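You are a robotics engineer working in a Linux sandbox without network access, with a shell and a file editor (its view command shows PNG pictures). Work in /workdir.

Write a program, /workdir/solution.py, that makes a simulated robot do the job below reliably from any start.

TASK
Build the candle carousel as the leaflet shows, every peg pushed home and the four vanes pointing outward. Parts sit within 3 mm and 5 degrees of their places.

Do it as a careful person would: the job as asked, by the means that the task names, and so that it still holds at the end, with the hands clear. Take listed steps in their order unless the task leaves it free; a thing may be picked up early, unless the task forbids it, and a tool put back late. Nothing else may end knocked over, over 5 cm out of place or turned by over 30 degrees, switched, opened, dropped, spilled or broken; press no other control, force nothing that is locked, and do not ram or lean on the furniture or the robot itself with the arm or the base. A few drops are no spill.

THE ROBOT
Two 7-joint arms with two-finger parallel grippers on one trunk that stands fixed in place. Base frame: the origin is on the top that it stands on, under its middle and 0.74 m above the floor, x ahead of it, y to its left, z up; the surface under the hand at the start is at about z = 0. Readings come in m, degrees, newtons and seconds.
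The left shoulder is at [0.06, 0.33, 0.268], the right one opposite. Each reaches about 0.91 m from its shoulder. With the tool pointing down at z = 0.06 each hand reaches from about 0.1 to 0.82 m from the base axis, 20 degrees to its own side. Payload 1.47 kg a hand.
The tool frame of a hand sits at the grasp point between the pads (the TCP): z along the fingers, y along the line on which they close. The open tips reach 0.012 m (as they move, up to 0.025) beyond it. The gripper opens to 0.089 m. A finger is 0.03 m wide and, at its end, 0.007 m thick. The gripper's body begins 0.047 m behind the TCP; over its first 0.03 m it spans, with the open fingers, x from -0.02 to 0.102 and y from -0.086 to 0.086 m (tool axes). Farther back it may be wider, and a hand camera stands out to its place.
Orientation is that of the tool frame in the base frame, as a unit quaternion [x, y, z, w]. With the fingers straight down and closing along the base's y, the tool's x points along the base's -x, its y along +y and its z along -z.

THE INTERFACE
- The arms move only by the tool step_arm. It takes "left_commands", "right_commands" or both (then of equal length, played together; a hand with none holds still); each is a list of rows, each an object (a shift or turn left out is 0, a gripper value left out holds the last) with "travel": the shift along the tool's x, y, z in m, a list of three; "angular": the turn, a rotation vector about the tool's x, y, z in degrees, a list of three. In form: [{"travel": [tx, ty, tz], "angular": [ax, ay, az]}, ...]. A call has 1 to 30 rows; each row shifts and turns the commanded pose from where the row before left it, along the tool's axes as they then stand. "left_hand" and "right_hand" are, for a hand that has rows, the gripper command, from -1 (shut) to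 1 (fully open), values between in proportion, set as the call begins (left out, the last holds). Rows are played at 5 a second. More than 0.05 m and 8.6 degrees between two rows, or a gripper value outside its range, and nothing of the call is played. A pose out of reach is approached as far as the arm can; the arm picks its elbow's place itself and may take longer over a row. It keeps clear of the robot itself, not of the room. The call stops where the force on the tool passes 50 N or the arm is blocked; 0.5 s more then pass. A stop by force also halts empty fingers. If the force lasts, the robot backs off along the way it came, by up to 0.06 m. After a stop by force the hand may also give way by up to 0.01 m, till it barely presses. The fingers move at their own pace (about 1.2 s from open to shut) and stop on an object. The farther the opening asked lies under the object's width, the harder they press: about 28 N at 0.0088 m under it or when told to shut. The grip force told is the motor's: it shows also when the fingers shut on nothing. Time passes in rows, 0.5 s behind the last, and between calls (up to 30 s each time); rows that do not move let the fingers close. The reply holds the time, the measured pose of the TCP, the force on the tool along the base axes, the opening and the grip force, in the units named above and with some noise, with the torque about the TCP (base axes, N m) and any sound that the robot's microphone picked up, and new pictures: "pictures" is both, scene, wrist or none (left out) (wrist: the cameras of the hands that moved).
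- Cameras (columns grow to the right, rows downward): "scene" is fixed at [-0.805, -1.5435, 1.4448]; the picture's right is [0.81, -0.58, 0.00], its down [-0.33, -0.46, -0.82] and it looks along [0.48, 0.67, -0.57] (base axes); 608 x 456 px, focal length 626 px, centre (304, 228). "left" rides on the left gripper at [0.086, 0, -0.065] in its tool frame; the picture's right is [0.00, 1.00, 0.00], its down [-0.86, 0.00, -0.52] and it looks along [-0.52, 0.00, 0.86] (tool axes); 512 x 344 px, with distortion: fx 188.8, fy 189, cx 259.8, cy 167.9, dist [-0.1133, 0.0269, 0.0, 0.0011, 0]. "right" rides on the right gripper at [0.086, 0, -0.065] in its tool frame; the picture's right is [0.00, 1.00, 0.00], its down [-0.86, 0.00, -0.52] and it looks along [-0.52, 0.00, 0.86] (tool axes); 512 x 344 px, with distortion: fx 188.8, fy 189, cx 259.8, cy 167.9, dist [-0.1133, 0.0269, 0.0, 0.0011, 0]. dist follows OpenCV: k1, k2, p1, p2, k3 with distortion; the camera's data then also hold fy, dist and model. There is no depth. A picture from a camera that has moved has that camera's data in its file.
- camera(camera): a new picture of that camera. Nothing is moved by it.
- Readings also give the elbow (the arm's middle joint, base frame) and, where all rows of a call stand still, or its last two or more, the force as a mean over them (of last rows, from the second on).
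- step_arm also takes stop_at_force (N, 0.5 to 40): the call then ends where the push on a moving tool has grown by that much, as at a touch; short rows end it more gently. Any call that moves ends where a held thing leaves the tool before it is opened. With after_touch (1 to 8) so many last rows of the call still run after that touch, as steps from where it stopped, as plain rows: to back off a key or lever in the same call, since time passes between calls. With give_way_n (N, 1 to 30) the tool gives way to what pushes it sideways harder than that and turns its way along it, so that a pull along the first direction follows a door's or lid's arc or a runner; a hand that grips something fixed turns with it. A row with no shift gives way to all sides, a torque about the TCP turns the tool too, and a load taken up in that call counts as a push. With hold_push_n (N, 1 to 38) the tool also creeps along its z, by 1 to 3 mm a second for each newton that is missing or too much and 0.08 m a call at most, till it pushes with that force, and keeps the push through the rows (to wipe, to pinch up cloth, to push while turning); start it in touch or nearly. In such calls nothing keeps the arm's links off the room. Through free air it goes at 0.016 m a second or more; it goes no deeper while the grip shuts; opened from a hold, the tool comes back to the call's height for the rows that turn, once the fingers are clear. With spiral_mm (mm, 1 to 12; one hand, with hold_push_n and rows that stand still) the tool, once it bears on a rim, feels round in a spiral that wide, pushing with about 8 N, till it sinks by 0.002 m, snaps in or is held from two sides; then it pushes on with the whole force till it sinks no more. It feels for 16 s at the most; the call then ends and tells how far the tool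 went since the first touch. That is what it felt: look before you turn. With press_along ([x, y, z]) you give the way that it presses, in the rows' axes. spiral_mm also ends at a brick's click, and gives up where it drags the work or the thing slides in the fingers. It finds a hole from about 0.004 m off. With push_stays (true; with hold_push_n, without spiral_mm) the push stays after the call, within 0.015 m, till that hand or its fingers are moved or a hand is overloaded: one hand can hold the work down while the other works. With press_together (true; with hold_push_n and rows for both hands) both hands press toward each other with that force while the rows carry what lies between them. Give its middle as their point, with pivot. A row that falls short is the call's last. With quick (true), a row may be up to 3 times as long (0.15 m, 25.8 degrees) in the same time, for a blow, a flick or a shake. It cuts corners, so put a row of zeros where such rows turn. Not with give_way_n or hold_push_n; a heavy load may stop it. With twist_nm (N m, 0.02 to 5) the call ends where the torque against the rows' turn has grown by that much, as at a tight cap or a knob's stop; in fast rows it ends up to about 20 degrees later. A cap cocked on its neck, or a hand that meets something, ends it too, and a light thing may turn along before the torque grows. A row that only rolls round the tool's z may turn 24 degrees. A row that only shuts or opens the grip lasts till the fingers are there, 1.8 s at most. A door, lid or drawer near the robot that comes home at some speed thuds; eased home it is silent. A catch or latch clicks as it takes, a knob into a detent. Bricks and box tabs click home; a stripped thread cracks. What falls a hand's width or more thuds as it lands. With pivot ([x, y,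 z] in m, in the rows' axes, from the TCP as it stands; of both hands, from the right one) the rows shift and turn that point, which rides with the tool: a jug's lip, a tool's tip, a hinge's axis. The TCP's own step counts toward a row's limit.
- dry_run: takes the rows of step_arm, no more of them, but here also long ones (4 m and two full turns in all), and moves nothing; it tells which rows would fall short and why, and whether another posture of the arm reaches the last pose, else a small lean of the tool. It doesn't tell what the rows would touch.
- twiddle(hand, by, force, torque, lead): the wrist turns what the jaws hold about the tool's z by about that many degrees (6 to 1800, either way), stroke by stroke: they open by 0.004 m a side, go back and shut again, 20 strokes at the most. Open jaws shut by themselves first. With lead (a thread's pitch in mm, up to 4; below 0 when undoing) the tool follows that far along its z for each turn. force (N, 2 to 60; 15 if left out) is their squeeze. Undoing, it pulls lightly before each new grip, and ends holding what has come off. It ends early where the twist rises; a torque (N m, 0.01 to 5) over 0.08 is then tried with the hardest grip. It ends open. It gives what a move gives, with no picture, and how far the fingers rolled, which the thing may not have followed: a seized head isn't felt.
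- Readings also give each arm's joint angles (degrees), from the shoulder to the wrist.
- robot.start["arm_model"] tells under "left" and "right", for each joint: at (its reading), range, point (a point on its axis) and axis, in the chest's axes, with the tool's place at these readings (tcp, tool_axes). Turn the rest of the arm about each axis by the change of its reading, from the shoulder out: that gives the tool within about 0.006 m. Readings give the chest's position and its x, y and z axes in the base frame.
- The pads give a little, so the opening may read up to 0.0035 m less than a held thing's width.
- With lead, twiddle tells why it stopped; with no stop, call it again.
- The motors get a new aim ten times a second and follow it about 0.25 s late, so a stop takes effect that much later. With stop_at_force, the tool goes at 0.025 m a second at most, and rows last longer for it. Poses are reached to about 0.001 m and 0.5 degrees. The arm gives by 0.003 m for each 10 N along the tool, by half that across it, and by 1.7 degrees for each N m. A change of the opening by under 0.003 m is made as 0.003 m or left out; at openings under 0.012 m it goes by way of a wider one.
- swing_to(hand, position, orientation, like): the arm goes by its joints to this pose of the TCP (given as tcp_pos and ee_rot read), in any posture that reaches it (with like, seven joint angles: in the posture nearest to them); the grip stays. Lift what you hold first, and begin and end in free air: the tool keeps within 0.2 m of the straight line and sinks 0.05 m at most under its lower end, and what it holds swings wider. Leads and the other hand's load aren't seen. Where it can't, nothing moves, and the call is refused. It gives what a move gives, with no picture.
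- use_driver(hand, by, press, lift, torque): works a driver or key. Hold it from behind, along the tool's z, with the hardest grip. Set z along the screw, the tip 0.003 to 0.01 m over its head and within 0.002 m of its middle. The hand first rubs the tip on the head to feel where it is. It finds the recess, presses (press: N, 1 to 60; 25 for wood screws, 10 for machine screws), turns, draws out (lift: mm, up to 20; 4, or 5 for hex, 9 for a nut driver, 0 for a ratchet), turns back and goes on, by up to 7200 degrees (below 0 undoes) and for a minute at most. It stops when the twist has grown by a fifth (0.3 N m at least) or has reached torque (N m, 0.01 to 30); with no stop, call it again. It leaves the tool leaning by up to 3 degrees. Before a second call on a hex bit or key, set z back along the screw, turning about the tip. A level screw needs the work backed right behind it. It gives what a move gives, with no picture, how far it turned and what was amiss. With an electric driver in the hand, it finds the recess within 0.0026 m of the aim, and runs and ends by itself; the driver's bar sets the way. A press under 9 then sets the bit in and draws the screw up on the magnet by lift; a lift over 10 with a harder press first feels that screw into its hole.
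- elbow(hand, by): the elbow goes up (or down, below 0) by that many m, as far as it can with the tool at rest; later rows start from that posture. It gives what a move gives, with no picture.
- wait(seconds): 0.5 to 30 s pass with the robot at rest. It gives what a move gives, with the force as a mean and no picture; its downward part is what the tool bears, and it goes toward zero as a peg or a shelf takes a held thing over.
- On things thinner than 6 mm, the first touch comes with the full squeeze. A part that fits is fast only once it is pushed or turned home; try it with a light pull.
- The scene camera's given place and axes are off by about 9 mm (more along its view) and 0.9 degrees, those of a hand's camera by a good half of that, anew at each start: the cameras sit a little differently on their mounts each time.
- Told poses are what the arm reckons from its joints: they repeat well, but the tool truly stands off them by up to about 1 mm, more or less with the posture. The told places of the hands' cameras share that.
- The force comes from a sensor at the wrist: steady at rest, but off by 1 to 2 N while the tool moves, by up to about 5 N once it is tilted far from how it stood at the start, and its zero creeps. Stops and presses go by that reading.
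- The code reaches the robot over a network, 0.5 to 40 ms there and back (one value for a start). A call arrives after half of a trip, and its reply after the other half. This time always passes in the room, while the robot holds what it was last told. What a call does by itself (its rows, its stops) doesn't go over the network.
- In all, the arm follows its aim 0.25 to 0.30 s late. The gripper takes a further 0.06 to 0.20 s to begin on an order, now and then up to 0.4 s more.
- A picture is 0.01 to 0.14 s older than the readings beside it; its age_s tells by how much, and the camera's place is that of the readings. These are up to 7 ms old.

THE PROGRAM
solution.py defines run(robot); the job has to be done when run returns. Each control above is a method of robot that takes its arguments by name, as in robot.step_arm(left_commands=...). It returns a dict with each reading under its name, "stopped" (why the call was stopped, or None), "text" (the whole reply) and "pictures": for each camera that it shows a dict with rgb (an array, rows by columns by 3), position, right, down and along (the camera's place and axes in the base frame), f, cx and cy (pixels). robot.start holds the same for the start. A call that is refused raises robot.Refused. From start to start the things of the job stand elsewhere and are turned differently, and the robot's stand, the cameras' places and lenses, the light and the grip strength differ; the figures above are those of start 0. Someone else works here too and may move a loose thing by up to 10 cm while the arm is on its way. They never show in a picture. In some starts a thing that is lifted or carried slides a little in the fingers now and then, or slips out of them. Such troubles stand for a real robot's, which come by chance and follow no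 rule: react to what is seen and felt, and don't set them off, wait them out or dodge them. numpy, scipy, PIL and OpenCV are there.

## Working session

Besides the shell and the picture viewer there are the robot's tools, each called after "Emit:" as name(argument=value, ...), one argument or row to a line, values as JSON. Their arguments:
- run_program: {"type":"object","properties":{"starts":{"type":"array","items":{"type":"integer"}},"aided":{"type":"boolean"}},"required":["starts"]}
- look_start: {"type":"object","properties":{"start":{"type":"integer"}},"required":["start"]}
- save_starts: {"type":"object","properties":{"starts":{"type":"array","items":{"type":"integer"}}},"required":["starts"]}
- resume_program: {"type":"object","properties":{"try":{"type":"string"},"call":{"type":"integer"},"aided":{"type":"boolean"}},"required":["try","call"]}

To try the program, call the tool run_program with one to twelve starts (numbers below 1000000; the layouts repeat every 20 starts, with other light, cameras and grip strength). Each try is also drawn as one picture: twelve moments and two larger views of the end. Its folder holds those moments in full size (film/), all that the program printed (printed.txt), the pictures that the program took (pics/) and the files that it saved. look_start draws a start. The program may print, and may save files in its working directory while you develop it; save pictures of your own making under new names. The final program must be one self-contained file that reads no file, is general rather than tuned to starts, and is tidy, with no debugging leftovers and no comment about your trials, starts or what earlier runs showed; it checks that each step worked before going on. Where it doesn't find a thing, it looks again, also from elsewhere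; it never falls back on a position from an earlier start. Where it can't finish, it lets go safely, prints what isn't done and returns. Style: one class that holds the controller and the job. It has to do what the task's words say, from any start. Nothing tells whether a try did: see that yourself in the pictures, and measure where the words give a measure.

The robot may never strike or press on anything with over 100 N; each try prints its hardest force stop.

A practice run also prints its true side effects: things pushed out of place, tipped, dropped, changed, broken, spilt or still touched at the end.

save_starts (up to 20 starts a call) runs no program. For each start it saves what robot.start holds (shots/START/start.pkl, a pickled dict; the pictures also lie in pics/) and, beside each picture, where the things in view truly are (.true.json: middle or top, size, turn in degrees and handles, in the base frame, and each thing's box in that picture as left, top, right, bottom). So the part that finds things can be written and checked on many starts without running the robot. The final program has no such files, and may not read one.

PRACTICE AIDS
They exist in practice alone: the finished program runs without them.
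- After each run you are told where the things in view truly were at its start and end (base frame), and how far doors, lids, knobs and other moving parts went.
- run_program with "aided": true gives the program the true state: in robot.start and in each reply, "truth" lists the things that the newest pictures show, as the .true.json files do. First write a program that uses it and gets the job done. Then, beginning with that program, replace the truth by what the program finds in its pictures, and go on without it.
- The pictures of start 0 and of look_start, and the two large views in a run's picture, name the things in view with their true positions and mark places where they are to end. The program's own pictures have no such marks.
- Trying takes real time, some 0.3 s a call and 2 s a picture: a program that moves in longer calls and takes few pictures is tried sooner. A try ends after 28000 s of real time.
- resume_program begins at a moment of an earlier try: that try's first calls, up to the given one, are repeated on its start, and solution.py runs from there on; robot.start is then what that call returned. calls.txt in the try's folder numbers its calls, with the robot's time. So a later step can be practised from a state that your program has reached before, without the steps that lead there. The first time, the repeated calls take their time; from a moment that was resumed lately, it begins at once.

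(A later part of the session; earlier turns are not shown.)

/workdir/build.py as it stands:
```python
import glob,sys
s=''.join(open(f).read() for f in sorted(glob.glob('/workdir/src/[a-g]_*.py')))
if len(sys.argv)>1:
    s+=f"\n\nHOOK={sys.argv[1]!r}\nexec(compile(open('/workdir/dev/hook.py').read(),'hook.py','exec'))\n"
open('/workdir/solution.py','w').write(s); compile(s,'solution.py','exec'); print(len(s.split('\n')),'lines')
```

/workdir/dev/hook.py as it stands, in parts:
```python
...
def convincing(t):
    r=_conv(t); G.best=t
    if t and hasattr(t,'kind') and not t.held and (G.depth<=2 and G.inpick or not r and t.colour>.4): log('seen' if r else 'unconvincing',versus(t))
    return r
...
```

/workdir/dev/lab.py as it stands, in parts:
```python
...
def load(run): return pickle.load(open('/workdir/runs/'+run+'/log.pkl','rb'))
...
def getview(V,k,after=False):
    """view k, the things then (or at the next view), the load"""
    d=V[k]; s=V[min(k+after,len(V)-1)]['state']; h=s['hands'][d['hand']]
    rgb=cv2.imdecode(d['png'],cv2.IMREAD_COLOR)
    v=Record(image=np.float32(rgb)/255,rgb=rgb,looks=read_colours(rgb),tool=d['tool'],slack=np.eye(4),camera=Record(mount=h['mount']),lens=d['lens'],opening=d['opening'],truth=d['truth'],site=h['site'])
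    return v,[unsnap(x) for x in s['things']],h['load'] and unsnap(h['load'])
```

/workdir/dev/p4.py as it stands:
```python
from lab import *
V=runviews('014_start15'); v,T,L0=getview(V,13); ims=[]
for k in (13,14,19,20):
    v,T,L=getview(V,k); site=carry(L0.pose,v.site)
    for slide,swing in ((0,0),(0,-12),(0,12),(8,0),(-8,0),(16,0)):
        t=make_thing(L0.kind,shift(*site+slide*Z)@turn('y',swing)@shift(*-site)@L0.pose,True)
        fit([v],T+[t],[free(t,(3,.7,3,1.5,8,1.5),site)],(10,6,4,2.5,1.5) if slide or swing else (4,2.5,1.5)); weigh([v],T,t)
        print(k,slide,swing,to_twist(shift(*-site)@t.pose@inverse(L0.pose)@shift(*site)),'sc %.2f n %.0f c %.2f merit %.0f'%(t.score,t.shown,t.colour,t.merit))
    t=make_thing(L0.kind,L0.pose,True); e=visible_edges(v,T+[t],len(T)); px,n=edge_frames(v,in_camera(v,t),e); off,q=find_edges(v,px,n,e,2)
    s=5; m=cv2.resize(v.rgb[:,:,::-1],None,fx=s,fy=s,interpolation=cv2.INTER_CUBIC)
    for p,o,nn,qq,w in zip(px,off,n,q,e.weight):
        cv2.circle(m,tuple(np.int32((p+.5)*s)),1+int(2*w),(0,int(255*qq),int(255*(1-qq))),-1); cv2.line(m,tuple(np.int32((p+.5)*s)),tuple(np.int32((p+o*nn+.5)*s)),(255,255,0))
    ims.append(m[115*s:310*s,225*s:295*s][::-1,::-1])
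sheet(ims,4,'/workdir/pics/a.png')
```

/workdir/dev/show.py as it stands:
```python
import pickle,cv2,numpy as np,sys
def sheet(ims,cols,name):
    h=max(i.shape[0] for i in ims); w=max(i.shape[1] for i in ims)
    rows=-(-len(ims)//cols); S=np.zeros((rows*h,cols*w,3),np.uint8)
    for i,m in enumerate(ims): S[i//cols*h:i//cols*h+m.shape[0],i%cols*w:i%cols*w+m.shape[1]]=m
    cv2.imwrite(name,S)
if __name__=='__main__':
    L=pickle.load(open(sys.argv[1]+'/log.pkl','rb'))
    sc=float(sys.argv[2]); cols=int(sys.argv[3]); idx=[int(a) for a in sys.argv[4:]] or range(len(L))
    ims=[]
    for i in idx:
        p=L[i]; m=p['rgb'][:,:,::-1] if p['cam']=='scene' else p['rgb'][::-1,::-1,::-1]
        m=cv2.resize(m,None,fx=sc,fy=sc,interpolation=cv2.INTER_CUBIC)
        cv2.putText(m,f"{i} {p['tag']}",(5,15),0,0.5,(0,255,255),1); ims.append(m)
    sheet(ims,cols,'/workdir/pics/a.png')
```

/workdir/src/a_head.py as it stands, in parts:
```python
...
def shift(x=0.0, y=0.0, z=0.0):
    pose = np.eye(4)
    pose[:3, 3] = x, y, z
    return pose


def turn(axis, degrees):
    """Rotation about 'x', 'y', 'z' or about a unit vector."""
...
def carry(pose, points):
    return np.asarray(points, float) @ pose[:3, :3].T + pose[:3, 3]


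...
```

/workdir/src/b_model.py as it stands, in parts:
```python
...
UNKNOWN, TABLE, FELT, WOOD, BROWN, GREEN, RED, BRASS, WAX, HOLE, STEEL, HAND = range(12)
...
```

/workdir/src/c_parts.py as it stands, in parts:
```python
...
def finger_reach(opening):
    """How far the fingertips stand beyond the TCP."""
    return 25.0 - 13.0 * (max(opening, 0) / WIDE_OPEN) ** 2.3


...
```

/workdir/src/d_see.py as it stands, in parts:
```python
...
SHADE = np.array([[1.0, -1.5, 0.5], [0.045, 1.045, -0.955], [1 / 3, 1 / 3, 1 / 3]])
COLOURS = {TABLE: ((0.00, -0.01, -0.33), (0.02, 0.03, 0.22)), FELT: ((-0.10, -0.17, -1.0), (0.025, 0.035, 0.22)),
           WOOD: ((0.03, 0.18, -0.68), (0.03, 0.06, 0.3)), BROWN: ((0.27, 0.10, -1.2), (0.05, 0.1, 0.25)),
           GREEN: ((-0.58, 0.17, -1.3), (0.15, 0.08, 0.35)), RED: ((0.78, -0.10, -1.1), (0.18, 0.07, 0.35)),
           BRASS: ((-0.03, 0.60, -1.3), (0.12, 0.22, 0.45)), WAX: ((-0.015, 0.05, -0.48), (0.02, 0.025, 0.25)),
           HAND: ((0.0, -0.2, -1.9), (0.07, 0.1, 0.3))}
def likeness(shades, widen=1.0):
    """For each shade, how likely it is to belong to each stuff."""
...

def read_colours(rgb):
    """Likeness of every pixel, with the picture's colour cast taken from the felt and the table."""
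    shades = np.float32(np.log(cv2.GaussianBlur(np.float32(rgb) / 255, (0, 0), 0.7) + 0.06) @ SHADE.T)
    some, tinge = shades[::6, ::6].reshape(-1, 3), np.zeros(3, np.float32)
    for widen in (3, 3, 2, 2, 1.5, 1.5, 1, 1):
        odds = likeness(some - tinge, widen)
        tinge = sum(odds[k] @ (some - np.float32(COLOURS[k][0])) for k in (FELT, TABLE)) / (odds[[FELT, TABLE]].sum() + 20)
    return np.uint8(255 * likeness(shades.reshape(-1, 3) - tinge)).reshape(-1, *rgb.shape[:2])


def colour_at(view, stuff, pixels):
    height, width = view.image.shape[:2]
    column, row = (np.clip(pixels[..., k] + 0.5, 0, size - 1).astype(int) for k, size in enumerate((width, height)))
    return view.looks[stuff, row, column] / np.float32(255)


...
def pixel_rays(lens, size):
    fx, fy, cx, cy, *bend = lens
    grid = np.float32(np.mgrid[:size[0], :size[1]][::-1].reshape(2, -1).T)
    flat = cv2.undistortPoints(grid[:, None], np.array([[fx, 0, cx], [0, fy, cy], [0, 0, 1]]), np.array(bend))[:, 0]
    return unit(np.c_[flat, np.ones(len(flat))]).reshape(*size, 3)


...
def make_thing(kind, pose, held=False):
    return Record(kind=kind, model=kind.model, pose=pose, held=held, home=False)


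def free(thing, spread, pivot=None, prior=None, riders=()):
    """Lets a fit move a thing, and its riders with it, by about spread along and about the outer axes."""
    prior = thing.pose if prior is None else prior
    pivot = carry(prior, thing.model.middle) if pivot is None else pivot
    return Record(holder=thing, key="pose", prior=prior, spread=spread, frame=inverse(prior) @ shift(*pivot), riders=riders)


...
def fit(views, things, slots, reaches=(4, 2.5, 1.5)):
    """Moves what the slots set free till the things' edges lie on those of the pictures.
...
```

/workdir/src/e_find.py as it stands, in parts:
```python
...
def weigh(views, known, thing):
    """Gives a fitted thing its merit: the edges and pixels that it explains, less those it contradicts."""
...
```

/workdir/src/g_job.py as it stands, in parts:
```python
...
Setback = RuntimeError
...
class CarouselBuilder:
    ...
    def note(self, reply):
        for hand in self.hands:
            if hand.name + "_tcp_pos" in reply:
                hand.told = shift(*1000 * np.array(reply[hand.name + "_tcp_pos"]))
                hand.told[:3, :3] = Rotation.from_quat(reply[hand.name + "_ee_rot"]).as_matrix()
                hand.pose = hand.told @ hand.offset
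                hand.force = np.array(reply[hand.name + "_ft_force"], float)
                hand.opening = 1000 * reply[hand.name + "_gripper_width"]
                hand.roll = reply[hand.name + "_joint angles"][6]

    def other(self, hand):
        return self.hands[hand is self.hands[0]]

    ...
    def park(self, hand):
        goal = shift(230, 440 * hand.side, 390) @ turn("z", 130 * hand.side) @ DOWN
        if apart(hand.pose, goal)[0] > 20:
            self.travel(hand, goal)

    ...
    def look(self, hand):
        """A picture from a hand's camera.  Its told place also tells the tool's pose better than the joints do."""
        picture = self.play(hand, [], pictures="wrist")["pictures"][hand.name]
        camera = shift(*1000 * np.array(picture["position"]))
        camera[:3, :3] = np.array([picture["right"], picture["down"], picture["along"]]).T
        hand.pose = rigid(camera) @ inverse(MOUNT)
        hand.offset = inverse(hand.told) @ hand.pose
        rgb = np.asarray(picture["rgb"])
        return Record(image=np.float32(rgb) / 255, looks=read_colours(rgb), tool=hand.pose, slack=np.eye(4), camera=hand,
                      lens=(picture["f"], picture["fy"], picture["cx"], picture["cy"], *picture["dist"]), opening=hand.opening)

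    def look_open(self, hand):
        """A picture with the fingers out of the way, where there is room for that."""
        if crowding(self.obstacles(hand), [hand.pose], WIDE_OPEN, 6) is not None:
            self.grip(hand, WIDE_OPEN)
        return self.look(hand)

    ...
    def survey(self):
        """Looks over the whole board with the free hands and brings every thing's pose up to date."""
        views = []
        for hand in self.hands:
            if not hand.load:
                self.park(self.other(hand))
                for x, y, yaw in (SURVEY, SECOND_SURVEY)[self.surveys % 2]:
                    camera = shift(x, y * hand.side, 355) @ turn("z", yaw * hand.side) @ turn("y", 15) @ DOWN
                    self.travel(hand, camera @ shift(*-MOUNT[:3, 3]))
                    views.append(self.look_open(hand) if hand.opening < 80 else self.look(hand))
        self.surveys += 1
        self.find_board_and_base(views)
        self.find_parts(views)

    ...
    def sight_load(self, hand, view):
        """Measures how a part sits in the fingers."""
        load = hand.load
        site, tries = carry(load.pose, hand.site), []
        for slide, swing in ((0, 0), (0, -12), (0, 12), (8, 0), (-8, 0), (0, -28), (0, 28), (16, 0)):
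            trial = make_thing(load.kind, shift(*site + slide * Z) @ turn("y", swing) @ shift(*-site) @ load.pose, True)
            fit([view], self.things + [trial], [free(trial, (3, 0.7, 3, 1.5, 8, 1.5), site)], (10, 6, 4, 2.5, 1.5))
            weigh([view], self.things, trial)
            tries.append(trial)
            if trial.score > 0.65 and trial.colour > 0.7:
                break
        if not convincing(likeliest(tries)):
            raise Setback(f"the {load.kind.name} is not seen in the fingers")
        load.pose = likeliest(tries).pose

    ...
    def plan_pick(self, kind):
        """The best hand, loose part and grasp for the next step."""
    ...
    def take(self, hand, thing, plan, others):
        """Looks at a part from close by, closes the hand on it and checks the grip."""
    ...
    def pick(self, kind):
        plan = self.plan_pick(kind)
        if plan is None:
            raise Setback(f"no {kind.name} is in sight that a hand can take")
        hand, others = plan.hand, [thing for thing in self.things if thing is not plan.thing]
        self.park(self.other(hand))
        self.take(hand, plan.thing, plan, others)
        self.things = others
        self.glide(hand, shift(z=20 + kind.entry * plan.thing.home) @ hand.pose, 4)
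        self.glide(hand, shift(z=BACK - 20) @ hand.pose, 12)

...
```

View /workdir/pics/a.png

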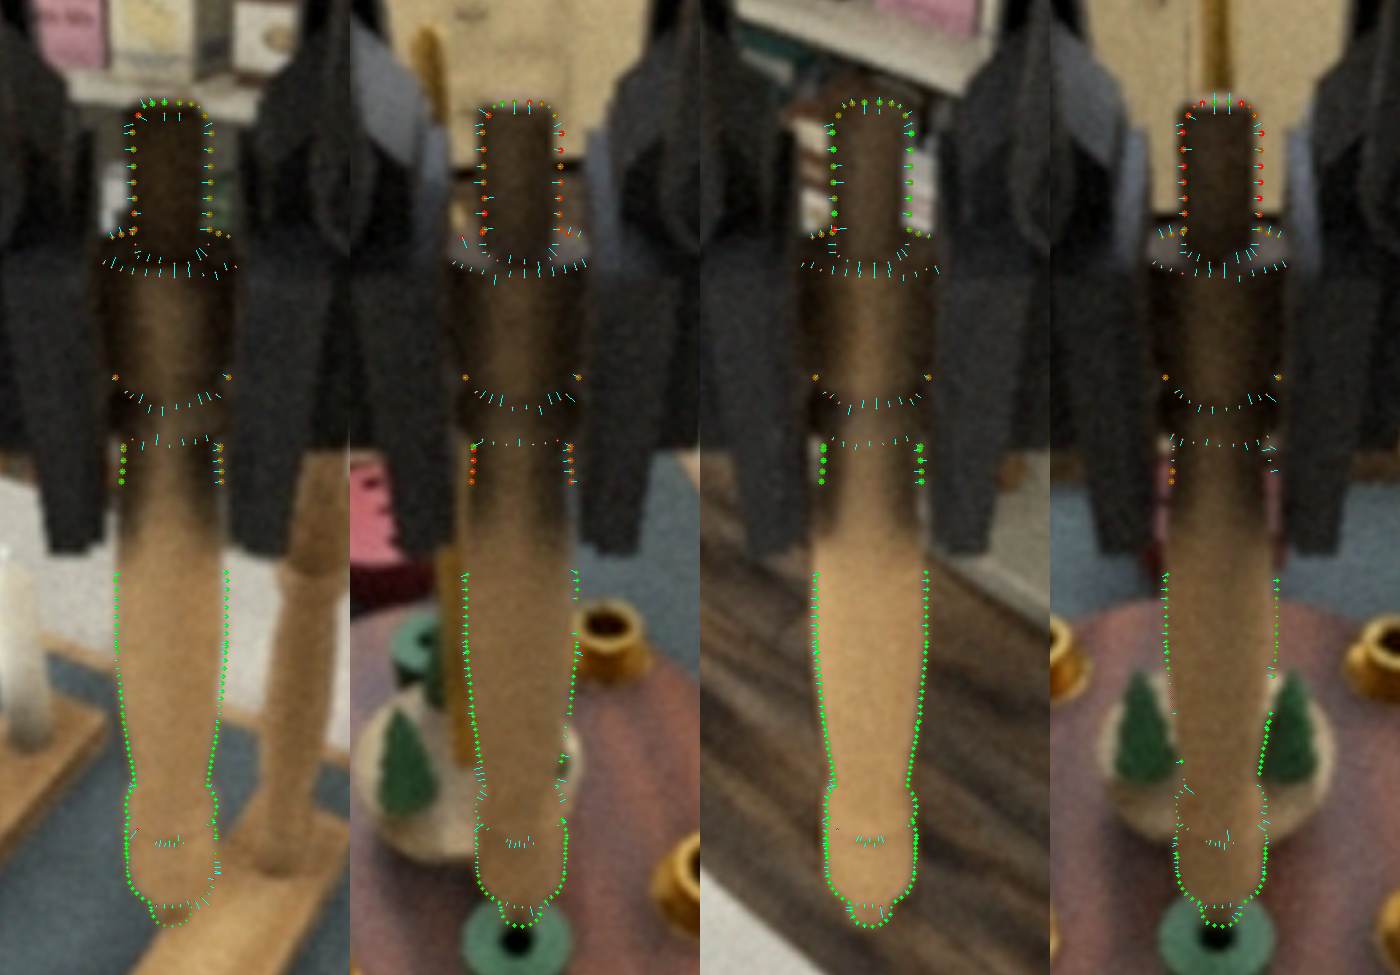

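```bash
cd /workdir && python3 - <<'EOF'
import re
def sub(f,a,b,n=1):
    s=open(f).read(); assert s.count(a)>=1,(f,a); open(f,'w').write(s.replace(a,b) if n==0 else s.replace(a,b,n))
s=open('src/d_see.py').read()
i=s.index('def read_colours'); j=s.index('def colour_at')
s=s[:i]+'''def shades_of(colours):
    return np.float32(np.log(colours + 0.06) @ SHADE.T)


def make_view(rgb, lens, tool, camera, opening):
    """A picture with the likeness of every pixel.  The colour cast is taken from the felt and the table,
    and what lies in the shadow between the fingers may be of a lighter stuff than it looks."""
    image = np.float32(rgb) / 255
    colours = cv2.GaussianBlur(image, (0, 0), 0.7).reshape(-1, 3)
    some, tinge = shades_of(colours[::37]), np.zeros(3, np.float32)
    for widen in (3, 3, 2, 2, 1.5, 1.5, 1, 1):
        odds = likeness(some - tinge, widen)
        tinge = sum(odds[k] @ (some - np.float32(COLOURS[k][0])) for k in (FELT, TABLE)) / (odds[[FELT, TABLE]].sum() + 20)
    odds = likeness(shades_of(colours) - tinge)
    if opening < 65:
        rays = pixel_rays(lens, image.shape[:2]).reshape(-1, 3) @ camera.mount[:3, :3].T
        _, y, z = (camera.mount[:3, 3] - rays * camera.mount[0, 3] / np.minimum(rays[:, :1], -1e-3)).T
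        shadow = np.flatnonzero((np.abs(y) < opening / 2 + 3) & (z < finger_reach(opening) + 6))
        for gain in (1.7, 3, 5):
            odds[:, shadow] = np.maximum(odds[:, shadow], likeness(shades_of(gain * colours[shadow]) - tinge))
    return Record(image=image, looks=np.uint8(255 * odds).reshape(-1, *image.shape[:2]), lens=lens, tool=tool,
                  slack=np.eye(4), camera=camera, opening=opening)


'''+s[j:]
open('src/d_see.py','w').write(s)
g='src/g_job.py'
s=open(g).read()
i=s.index('        rgb = np.asarray(picture["rgb"])'); j=s.index('    def look_open')
s=s[:i]+'''        lens = (picture["f"], picture["fy"], picture["cx"], picture["cy"], *picture["dist"])
        return make_view(picture["rgb"], lens, hand.pose, hand, hand.opening)

'''+s[j:]
open(g,'w').write(s)
sub(g,'''            fit([view], self.things + [trial], [free(trial, (3, 0.7, 3, 1.5, 8, 1.5), site)], (10, 6, 4, 2.5, 1.5))''',
'''            slot = free(trial, (3, 0.7, 5, 1.5, 8, 1.5), site, load.pose)
            fit([view], self.things + [trial], [slot], (10, 6, 4, 2.5, 1.5)[2 * (not tries):])''')
sub(g,'''        plan = self.plan_pick(kind)
''','''        for hand in self.hands:
            self.park(hand)
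        plan = self.plan_pick(kind)
''')
sub(g,'''        self.park(self.other(hand))
        self.take(hand, plan.thing''','''        self.take(hand, plan.thing''')
sub('dev/lab.py',"v=Record(image=np.float32(rgb)/255,rgb=rgb,looks=read_colours(rgb),tool=d['tool'],slack=np.eye(4),camera=Record(mount=h['mount']),lens=d['lens'],opening=d['opening'],truth=d['truth'],site=h['site'])",
"v=make_view(rgb,d['lens'],d['tool'],Record(mount=h['mount']),d['opening']); v.rgb=rgb; v.truth=d['truth']; v.site=h['site']")
sub('dev/p4.py',"free(t,(3,.7,3,1.5,8,1.5),site)","free(t,(3,.7,5,1.5,8,1.5),site,L0.pose)")
EOF
cd dev; timeout 100 python3 p4.py
```

```text
13 0 0 [-0.88  0.58  0.02  0.32  0.35 -0.09] sc 0.74 n 131 c 0.86 merit 627
13 0 -12 [-0.8   0.58 -0.03  0.3   0.09 -0.08] sc 0.74 n 129 c 0.86 merit 626
13 0 12 [-1.81  0.73  0.44  0.24  6.54 -0.07] sc 0.54 n 136 c 0.84 merit 545
13 8 0 [ 1.62  0.46  4.87  0.22 -2.5  -0.06] sc 0.66 n 128 c 0.88 merit 587
13 -8 0 [-2.2   0.61 -7.15  0.41  3.05 -0.11] sc 0.57 n 126 c 0.80 merit 558
13 16 0 [ 3.96  0.08  8.51 -0.28 -5.29  0.07] sc 0.58 n 126 c 0.90 merit 550
14 0 0 [-0.09  0.57  0.29  0.2  -0.03 -0.05] sc 0.63 n 122 c 0.87 merit 464
14 0 -12 [ 0.04  0.58  0.23  0.2  -0.3  -0.05] sc 0.61 n 116 c 0.87 merit 459
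14 0 12 [-0.32  0.55  0.51  0.36  7.88 -0.1 ] sc 0.46 n 135 c 0.80 merit 349
14 8 0 [ 1.49  0.53  2.45  0.19 -1.45 -0.05] sc 0.63 n 118 c 0.87 merit 451
14 -8 0 [-0.68  0.42 -6.13  0.15  1.66 -0.04] sc 0.60 n 108 c 0.87 merit 526
14 16 0 [ 5.93  1.02 11.82  0.9  -6.18 -0.24] sc 0.46 n 111 c 0.88 merit 319
19 0 0 [ 0.37  0.49 -0.82  0.11 -0.02 -0.03] sc 0.83 n 143 c 0.95 merit 845
19 0 -12 [ 0.35  0.49 -0.8   0.11 -0.01 -0.03] sc 0.83 n 143 c 0.95 merit 845
19 0 12 [-0.64  0.44 -0.6   0.12 10.03 -0.03] sc 0.51 n 161 c 0.91 merit 764
19 8 0 [ 2.5   0.47  2.85  0.13 -2.29 -0.04] sc 0.75 n 137 c 0.95 merit 768
19 -8 0 [-0.78  0.41 -8.8   0.08  2.47 -0.02] sc 0.70 n 130 c 0.89 merit 810
19 16 0 [ 4.1   0.08 12.08 -0.41 -5.    0.11] sc 0.53 n 134 c 0.96 merit 602
20 0 0 [ 0.28  0.47 -1.01  0.14  0.11 -0.04] sc 0.58 n 116 c 0.81 merit 405
20 0 -12 [-1.75  0.55 -1.04 -0.08 -7.42  0.02] sc 0.48 n 99 c 0.80 merit 352
20 0 12 [-0.48  0.49 -0.71  0.17  7.84 -0.05] sc 0.42 n 135 c 0.75 merit 302
20 8 0 [ 1.73  0.41  3.37  0.08 -1.76 -0.02] sc 0.55 n 111 c 0.82 merit 377
20 -8 0 [-0.84  0.43 -5.29  0.13  1.7  -0.04] sc 0.53 n 99 c 0.80 merit 422
20 16 0 [ 3.2   0.44  8.69 -0.04 -3.92  0.01] sc 0.47 n 115 c 0.83 merit 319
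```

```bash
cd /workdir && cat > dev/ed.py <<'EOF'
def sub(f,a,b):
    f='/workdir/'+f; s=open(f).read(); assert s.count(a)==1,(s.count(a),f,a); open(f,'w').write(s.replace(a,b))
def between(f,a,b,new):
    f='/workdir/'+f; s=open(f).read(); assert s.count(a)==1,(s.count(a),a); i=s.index(a); j=s.index(b,i+1); open(f,'w').write(s[:i]+new+s[j:])
G='src/g_job.py'
EOF
cd dev && python3 - <<'EOF'
from ed import *
between(G,'    def sight_load','    def sight_carousel','''    def sight_load(self, hand, view):
        """Measures how a part sits in the fingers, where it may have slid or swung."""
        load = hand.load
        site = carry(load.pose, hand.site)

        def attempt(pose, slide=0, swing=0):
            trial = make_thing(load.kind, shift(*site + slide * Z) @ turn("y", swing) @ shift(*-site) @ pose, True)
            slot = free(trial, (3, 0.7, 5, 1.5, 8, 1.5), site, load.pose)
            fit([view], self.things + [trial], [slot], (7, 4, 2.5, 1.5))
            weigh([view], self.things, trial)
            return trial

        def worth(trial):
            return trial.score * min(trial.colour, 0.75)

        best = attempt(load.pose)
        if not convincing(best):
            best = max((attempt(load.pose, slide, swing) for slide in (0, 15) for swing in (-45, -22, 0, 22, 45)), key=worth)
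        for _ in range(4):
            rival = max((attempt(best.pose, *move) for move in ((-6, 0), (7, 0), (0, -10), (0, 10))), key=worth)
            if worth(rival) < worth(best) + 0.025:
                break
            best = rival
        if not convincing(best):
            raise Setback(f"the {load.kind.name} is not seen in the fingers")
        load.pose = best.pose

''')
EOF
cd .. && python3 build.py most=2
```

```text
1516 lines
```

Emit:
run_program(
  starts=[3,15,7,10],
  aided=true,
)

```text
start 3: the program ran to its end; ended at 1306 s after 1020 calls; force stops 0; side effects: carousel candle is still touched; picture: runs/016_start3/film.png
truly, at the start (base frame, m): carousel base middle [0.275, -0.025, 0.028], turned -90.0 degrees; tree spindle middle [0.32, 0.115, 0.102], turned -90.0 degrees; turned pillar middle [0.315, 0.19, 0.082], turned -90.0 degrees; turned pillar middle [0.315, 0.245, 0.082], turned -90.0 degrees; yoke bar middle [0.4, 0.13, 0.02], turned -92.0 degrees; rotor hub middle [0.339, -0.156, 0.022], turned 91.0 degrees; wooden vane middle [0.162, -0.24, 0.015], turned -40.0 degrees; wooden vane middle [0.275, -0.253, 0.028], turned -90.0 degrees; wooden vane middle [0.335, -0.253, 0.028], turned -90.0 degrees; wooden vane middle [0.395, -0.253, 0.028], turned -90.0 degrees; carousel candle middle [0.23, 0.115, 0.05], turned -90.0 degrees; carousel candle middle [0.23, 0.16, 0.05], turned -90.0 degrees; carousel candle middle [0.23, 0.205, 0.05], turned -90.0 degrees; carousel candle middle [0.23, 0.25, 0.05], turned -90.0 degrees; leaflet middle [0.55, -0.225, 0.133], turned -90.0 degrees; parts board middle [0.29, -0.025, 0.014], turned -90.0 degrees
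truly, at the end (base frame, m): carousel base middle [0.282, -0.026, 0.028], turned -92.0 degrees; tree spindle middle [0.281, -0.026, 0.118], turned -122.0 degrees; turned pillar middle [0.283, 0.024, 0.098], turned 59.0 degrees; turned pillar middle [0.28, -0.076, 0.098], turned -152.0 degrees; yoke bar middle [0.282, -0.026, 0.161], turned -92.0 degrees; rotor hub middle [0.34, -0.157, 0.022], turned 91.0 degrees; wooden vane middle [0.163, -0.24, 0.015], turned -40.0 degrees; wooden vane middle [0.276, -0.254, 0.027], turned -90.0 degrees; wooden vane middle [0.336, -0.254, 0.027], turned -90.0 degrees; wooden vane middle [0.396, -0.254, 0.027], turned -90.0 degrees; carousel candle middle [0.231, 0.114, 0.05], turned -90.0 degrees; carousel candle middle [0.231, 0.159, 0.05], turned -90.0 degrees; carousel candle middle [0.233, 0.434, 0.353], turned 165.0 degrees; carousel candle middle [0.229, -0.069, 0.066], turned 30.0 degrees
Setback: the candle does not go into its seat.
Setback: the candle does not go into its seat.
Not done: candle, hub, vane.

start 15: the program ran to its end; ended at 1409 s after 1004 calls; force stops 0; side effects: none; picture: runs/016_start15/film.png
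truly, at the start (base frame, m): carousel base middle [0.325, 0.025, 0.028], turned -90.0 degrees; tree spindle middle [0.37, 0.165, 0.102], turned -90.0 degrees; turned pillar middle [0.365, 0.24, 0.082], turned -90.0 degrees; turned pillar middle [0.365, 0.295, 0.082], turned -90.0 degrees; yoke bar middle [0.445, 0.215, 0.02], turned -90.0 degrees; rotor hub middle [0.327, -0.105, 0.022], turned 96.0 degrees; wooden vane middle [0.216, -0.226, 0.016], turned 171.0 degrees; wooden vane middle [0.325, -0.203, 0.028], turned -90.0 degrees; wooden vane middle [0.385, -0.203, 0.028], turned -90.0 degrees; wooden vane middle [0.445, -0.203, 0.028], turned -90.0 degrees; carousel candle middle [0.28, 0.165, 0.05], turned -90.0 degrees; carousel candle middle [0.28, 0.21, 0.05], turned -90.0 degrees; carousel candle middle [0.28, 0.255, 0.05], turned -90.0 degrees; carousel candle middle [0.28, 0.3, 0.05], turned -90.0 degrees; parts board middle [0.34, 0.025, 0.014], turned -90.0 degrees; leaflet middle [0.6, -0.175, 0.133], turned -90.0 degrees
truly, at the end (base frame, m): carousel base middle [0.325, 0.025, 0.028], turned -90.0 degrees; tree spindle middle [0.325, 0.024, 0.118], turned -120.0 degrees; turned pillar middle [0.325, 0.074, 0.098], turned 44.0 degrees; turned pillar middle [0.325, -0.026, 0.098], turned -165.0 degrees; yoke bar middle [0.325, 0.024, 0.161], turned -90.0 degrees; rotor hub middle [0.326, 0.025, 0.193], turned -139.0 degrees; wooden vane middle [0.371, 0.065, 0.202], turned 41.0 degrees; wooden vane middle [0.28, -0.016, 0.203], turned -139.0 degrees; wooden vane middle [0.366, -0.021, 0.203], turned -49.0 degrees; wooden vane middle [0.285, 0.07, 0.203], turned 131.0 degrees; carousel candle middle [0.378, 0.068, 0.066], turned -150.0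 degrees; carousel candle middle [0.273, 0.068, 0.066], turned 30.0 degrees; carousel candle middle [0.273, -0.019, 0.066], turned 30.0 degrees
The carousel is built.

start 7: the program ran to its end; ended at 1258 s after 891 calls; force stops 0; side effects: none; picture: runs/016_start7/film.png
truly, at the start (base frame, m): carousel base middle [0.276, 0.013, 0.028], turned -35.0 degrees; tree spindle middle [0.345, 0.183, 0.102], turned -97.0 degrees; turned pillar middle [0.365, 0.24, 0.082], turned -90.0 degrees; turned pillar middle [0.365, 0.295, 0.082], turned -90.0 degrees; yoke bar middle [0.431, 0.244, 0.02], turned 78.0 degrees; rotor hub middle [0.44, -0.09, 0.022], turned -90.0 degrees; wooden vane middle [0.202, -0.21, 0.015], turned -63.0 degrees; wooden vane middle [0.325, -0.203, 0.028], turned -90.0 degrees; wooden vane middle [0.385, -0.203, 0.028], turned -90.0 degrees; wooden vane middle [0.445, -0.203, 0.028], turned -90.0 degrees; carousel candle middle [0.28, 0.165, 0.05], turned -90.0 degrees; carousel candle middle [0.28, 0.21, 0.05], turned -90.0 degrees; carousel candle middle [0.28, 0.255, 0.05], turned -90.0 degrees; carousel candle middle [0.28, 0.3, 0.05], turned -90.0 degrees; leaflet middle [0.6, -0.175, 0.133], turned -90.0 degrees; parts board middle [0.34, 0.025, 0.014], turned -90.0 degrees
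truly, at the end (base frame, m): carousel base middle [0.276, 0.013, 0.028], turned -35.0 degrees; tree spindle middle [0.274, 0.01, 0.118], turned -140.0 degrees; turned pillar middle [0.234, 0.039, 0.098], turned 130.0 degrees; turned pillar middle [0.316, -0.018, 0.098], turned -79.0 degrees; yoke bar middle [0.273, 0.008, 0.161], turned 145.0 degrees; rotor hub middle [0.272, 0.007, 0.193], turned -171.0 degrees; wooden vane middle [0.202, -0.21, 0.015], turned -63.0 degrees; wooden vane middle [0.282, -0.053, 0.201], turned -80.0 degrees; wooden vane middle [0.212, -0.003, 0.2], turned -171.0 degrees; wooden vane middle [0.262, 0.067, 0.205], turned 99.0 degrees; carousel candle middle [0.211, -0.005, 0.066], turned -155.0 degrees; carousel candle middle [0.27, 0.08, 0.066], turned 40.0 degrees; carousel candle middle [0.342, 0.03, 0.066], turned 24.0 degrees; carousel candle middle [0.282, -0.055, 0.066], turned 175.0 degrees
Setback: no vane is in sight that a hand can take.
Setback: no vane is in sight that a hand can take.
Not done: vane.

start 10: the program ran to its end; ended at 1228 s after 845 calls; force stops 0; side effects: none; picture: runs/016_start10/film.png
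truly, at the start (base frame, m): carousel base middle [0.325, 0.025, 0.028], turned -90.0 degrees; tree spindle middle [0.37, 0.165, 0.102], turned -90.0 degrees; turned pillar middle [0.365, 0.24, 0.082], turned -90.0 degrees; turned pillar middle [0.365, 0.295, 0.082], turned -90.0 degrees; yoke bar middle [0.445, 0.215, 0.02], turned -90.0 degrees; rotor hub middle [0.44, -0.09, 0.022], turned -90.0 degrees; wooden vane middle [0.203, -0.172, 0.015], turned -60.0 degrees; wooden vane middle [0.325, -0.203, 0.028], turned -90.0 degrees; wooden vane middle [0.385, -0.203, 0.028], turned -90.0 degrees; wooden vane middle [0.445, -0.203, 0.028], turned -90.0 degrees; carousel candle middle [0.28, 0.165, 0.05], turned -90.0 degrees; carousel candle middle [0.28, 0.21, 0.05], turned -90.0 degrees; carousel candle middle [0.28, 0.255, 0.05], turned -90.0 degrees; carousel candle middle [0.28, 0.3, 0.05], turned -90.0 degrees; leaflet middle [0.6, -0.175, 0.133], turned -90.0 degrees; parts board middle [0.34, 0.025, 0.014], turned -90.0 degrees
truly, at the end (base frame, m): carousel base middle [0.325, 0.024, 0.028], turned -90.0 degrees; tree spindle middle [0.325, 0.024, 0.118], turned -120.0 degrees; turned pillar middle [0.325, 0.074, 0.098], turned 45.0 degrees; turned pillar middle [0.325, -0.026, 0.098], turned 165.0 degrees; yoke bar middle [0.325, 0.024, 0.161], turned -90.0 degrees; rotor hub middle [0.325, 0.023, 0.193], turned 135.0 degrees; wooden vane middle [0.203, -0.172, 0.015], turned -60.0 degrees; wooden vane middle [0.282, -0.02, 0.202], turned -135.0 degrees; wooden vane middle [0.368, -0.02, 0.203], turned -45.0 degrees; wooden vane middle [0.282, 0.066, 0.203], turned 135.0 degrees; carousel candle middle [0.378, -0.019, 0.066], turned -135.0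 degrees; carousel candle middle [0.377, 0.068, 0.066], turned -148.0 degrees; carousel candle middle [0.273, 0.068, 0.066], turned 31.0 degrees; carousel candle middle [0.273, -0.02, 0.066], turned 33.0 degrees
Setback: no vane is in sight that a hand can take.
Setback: no vane is in sight that a hand can take.
Not done: vane.
```

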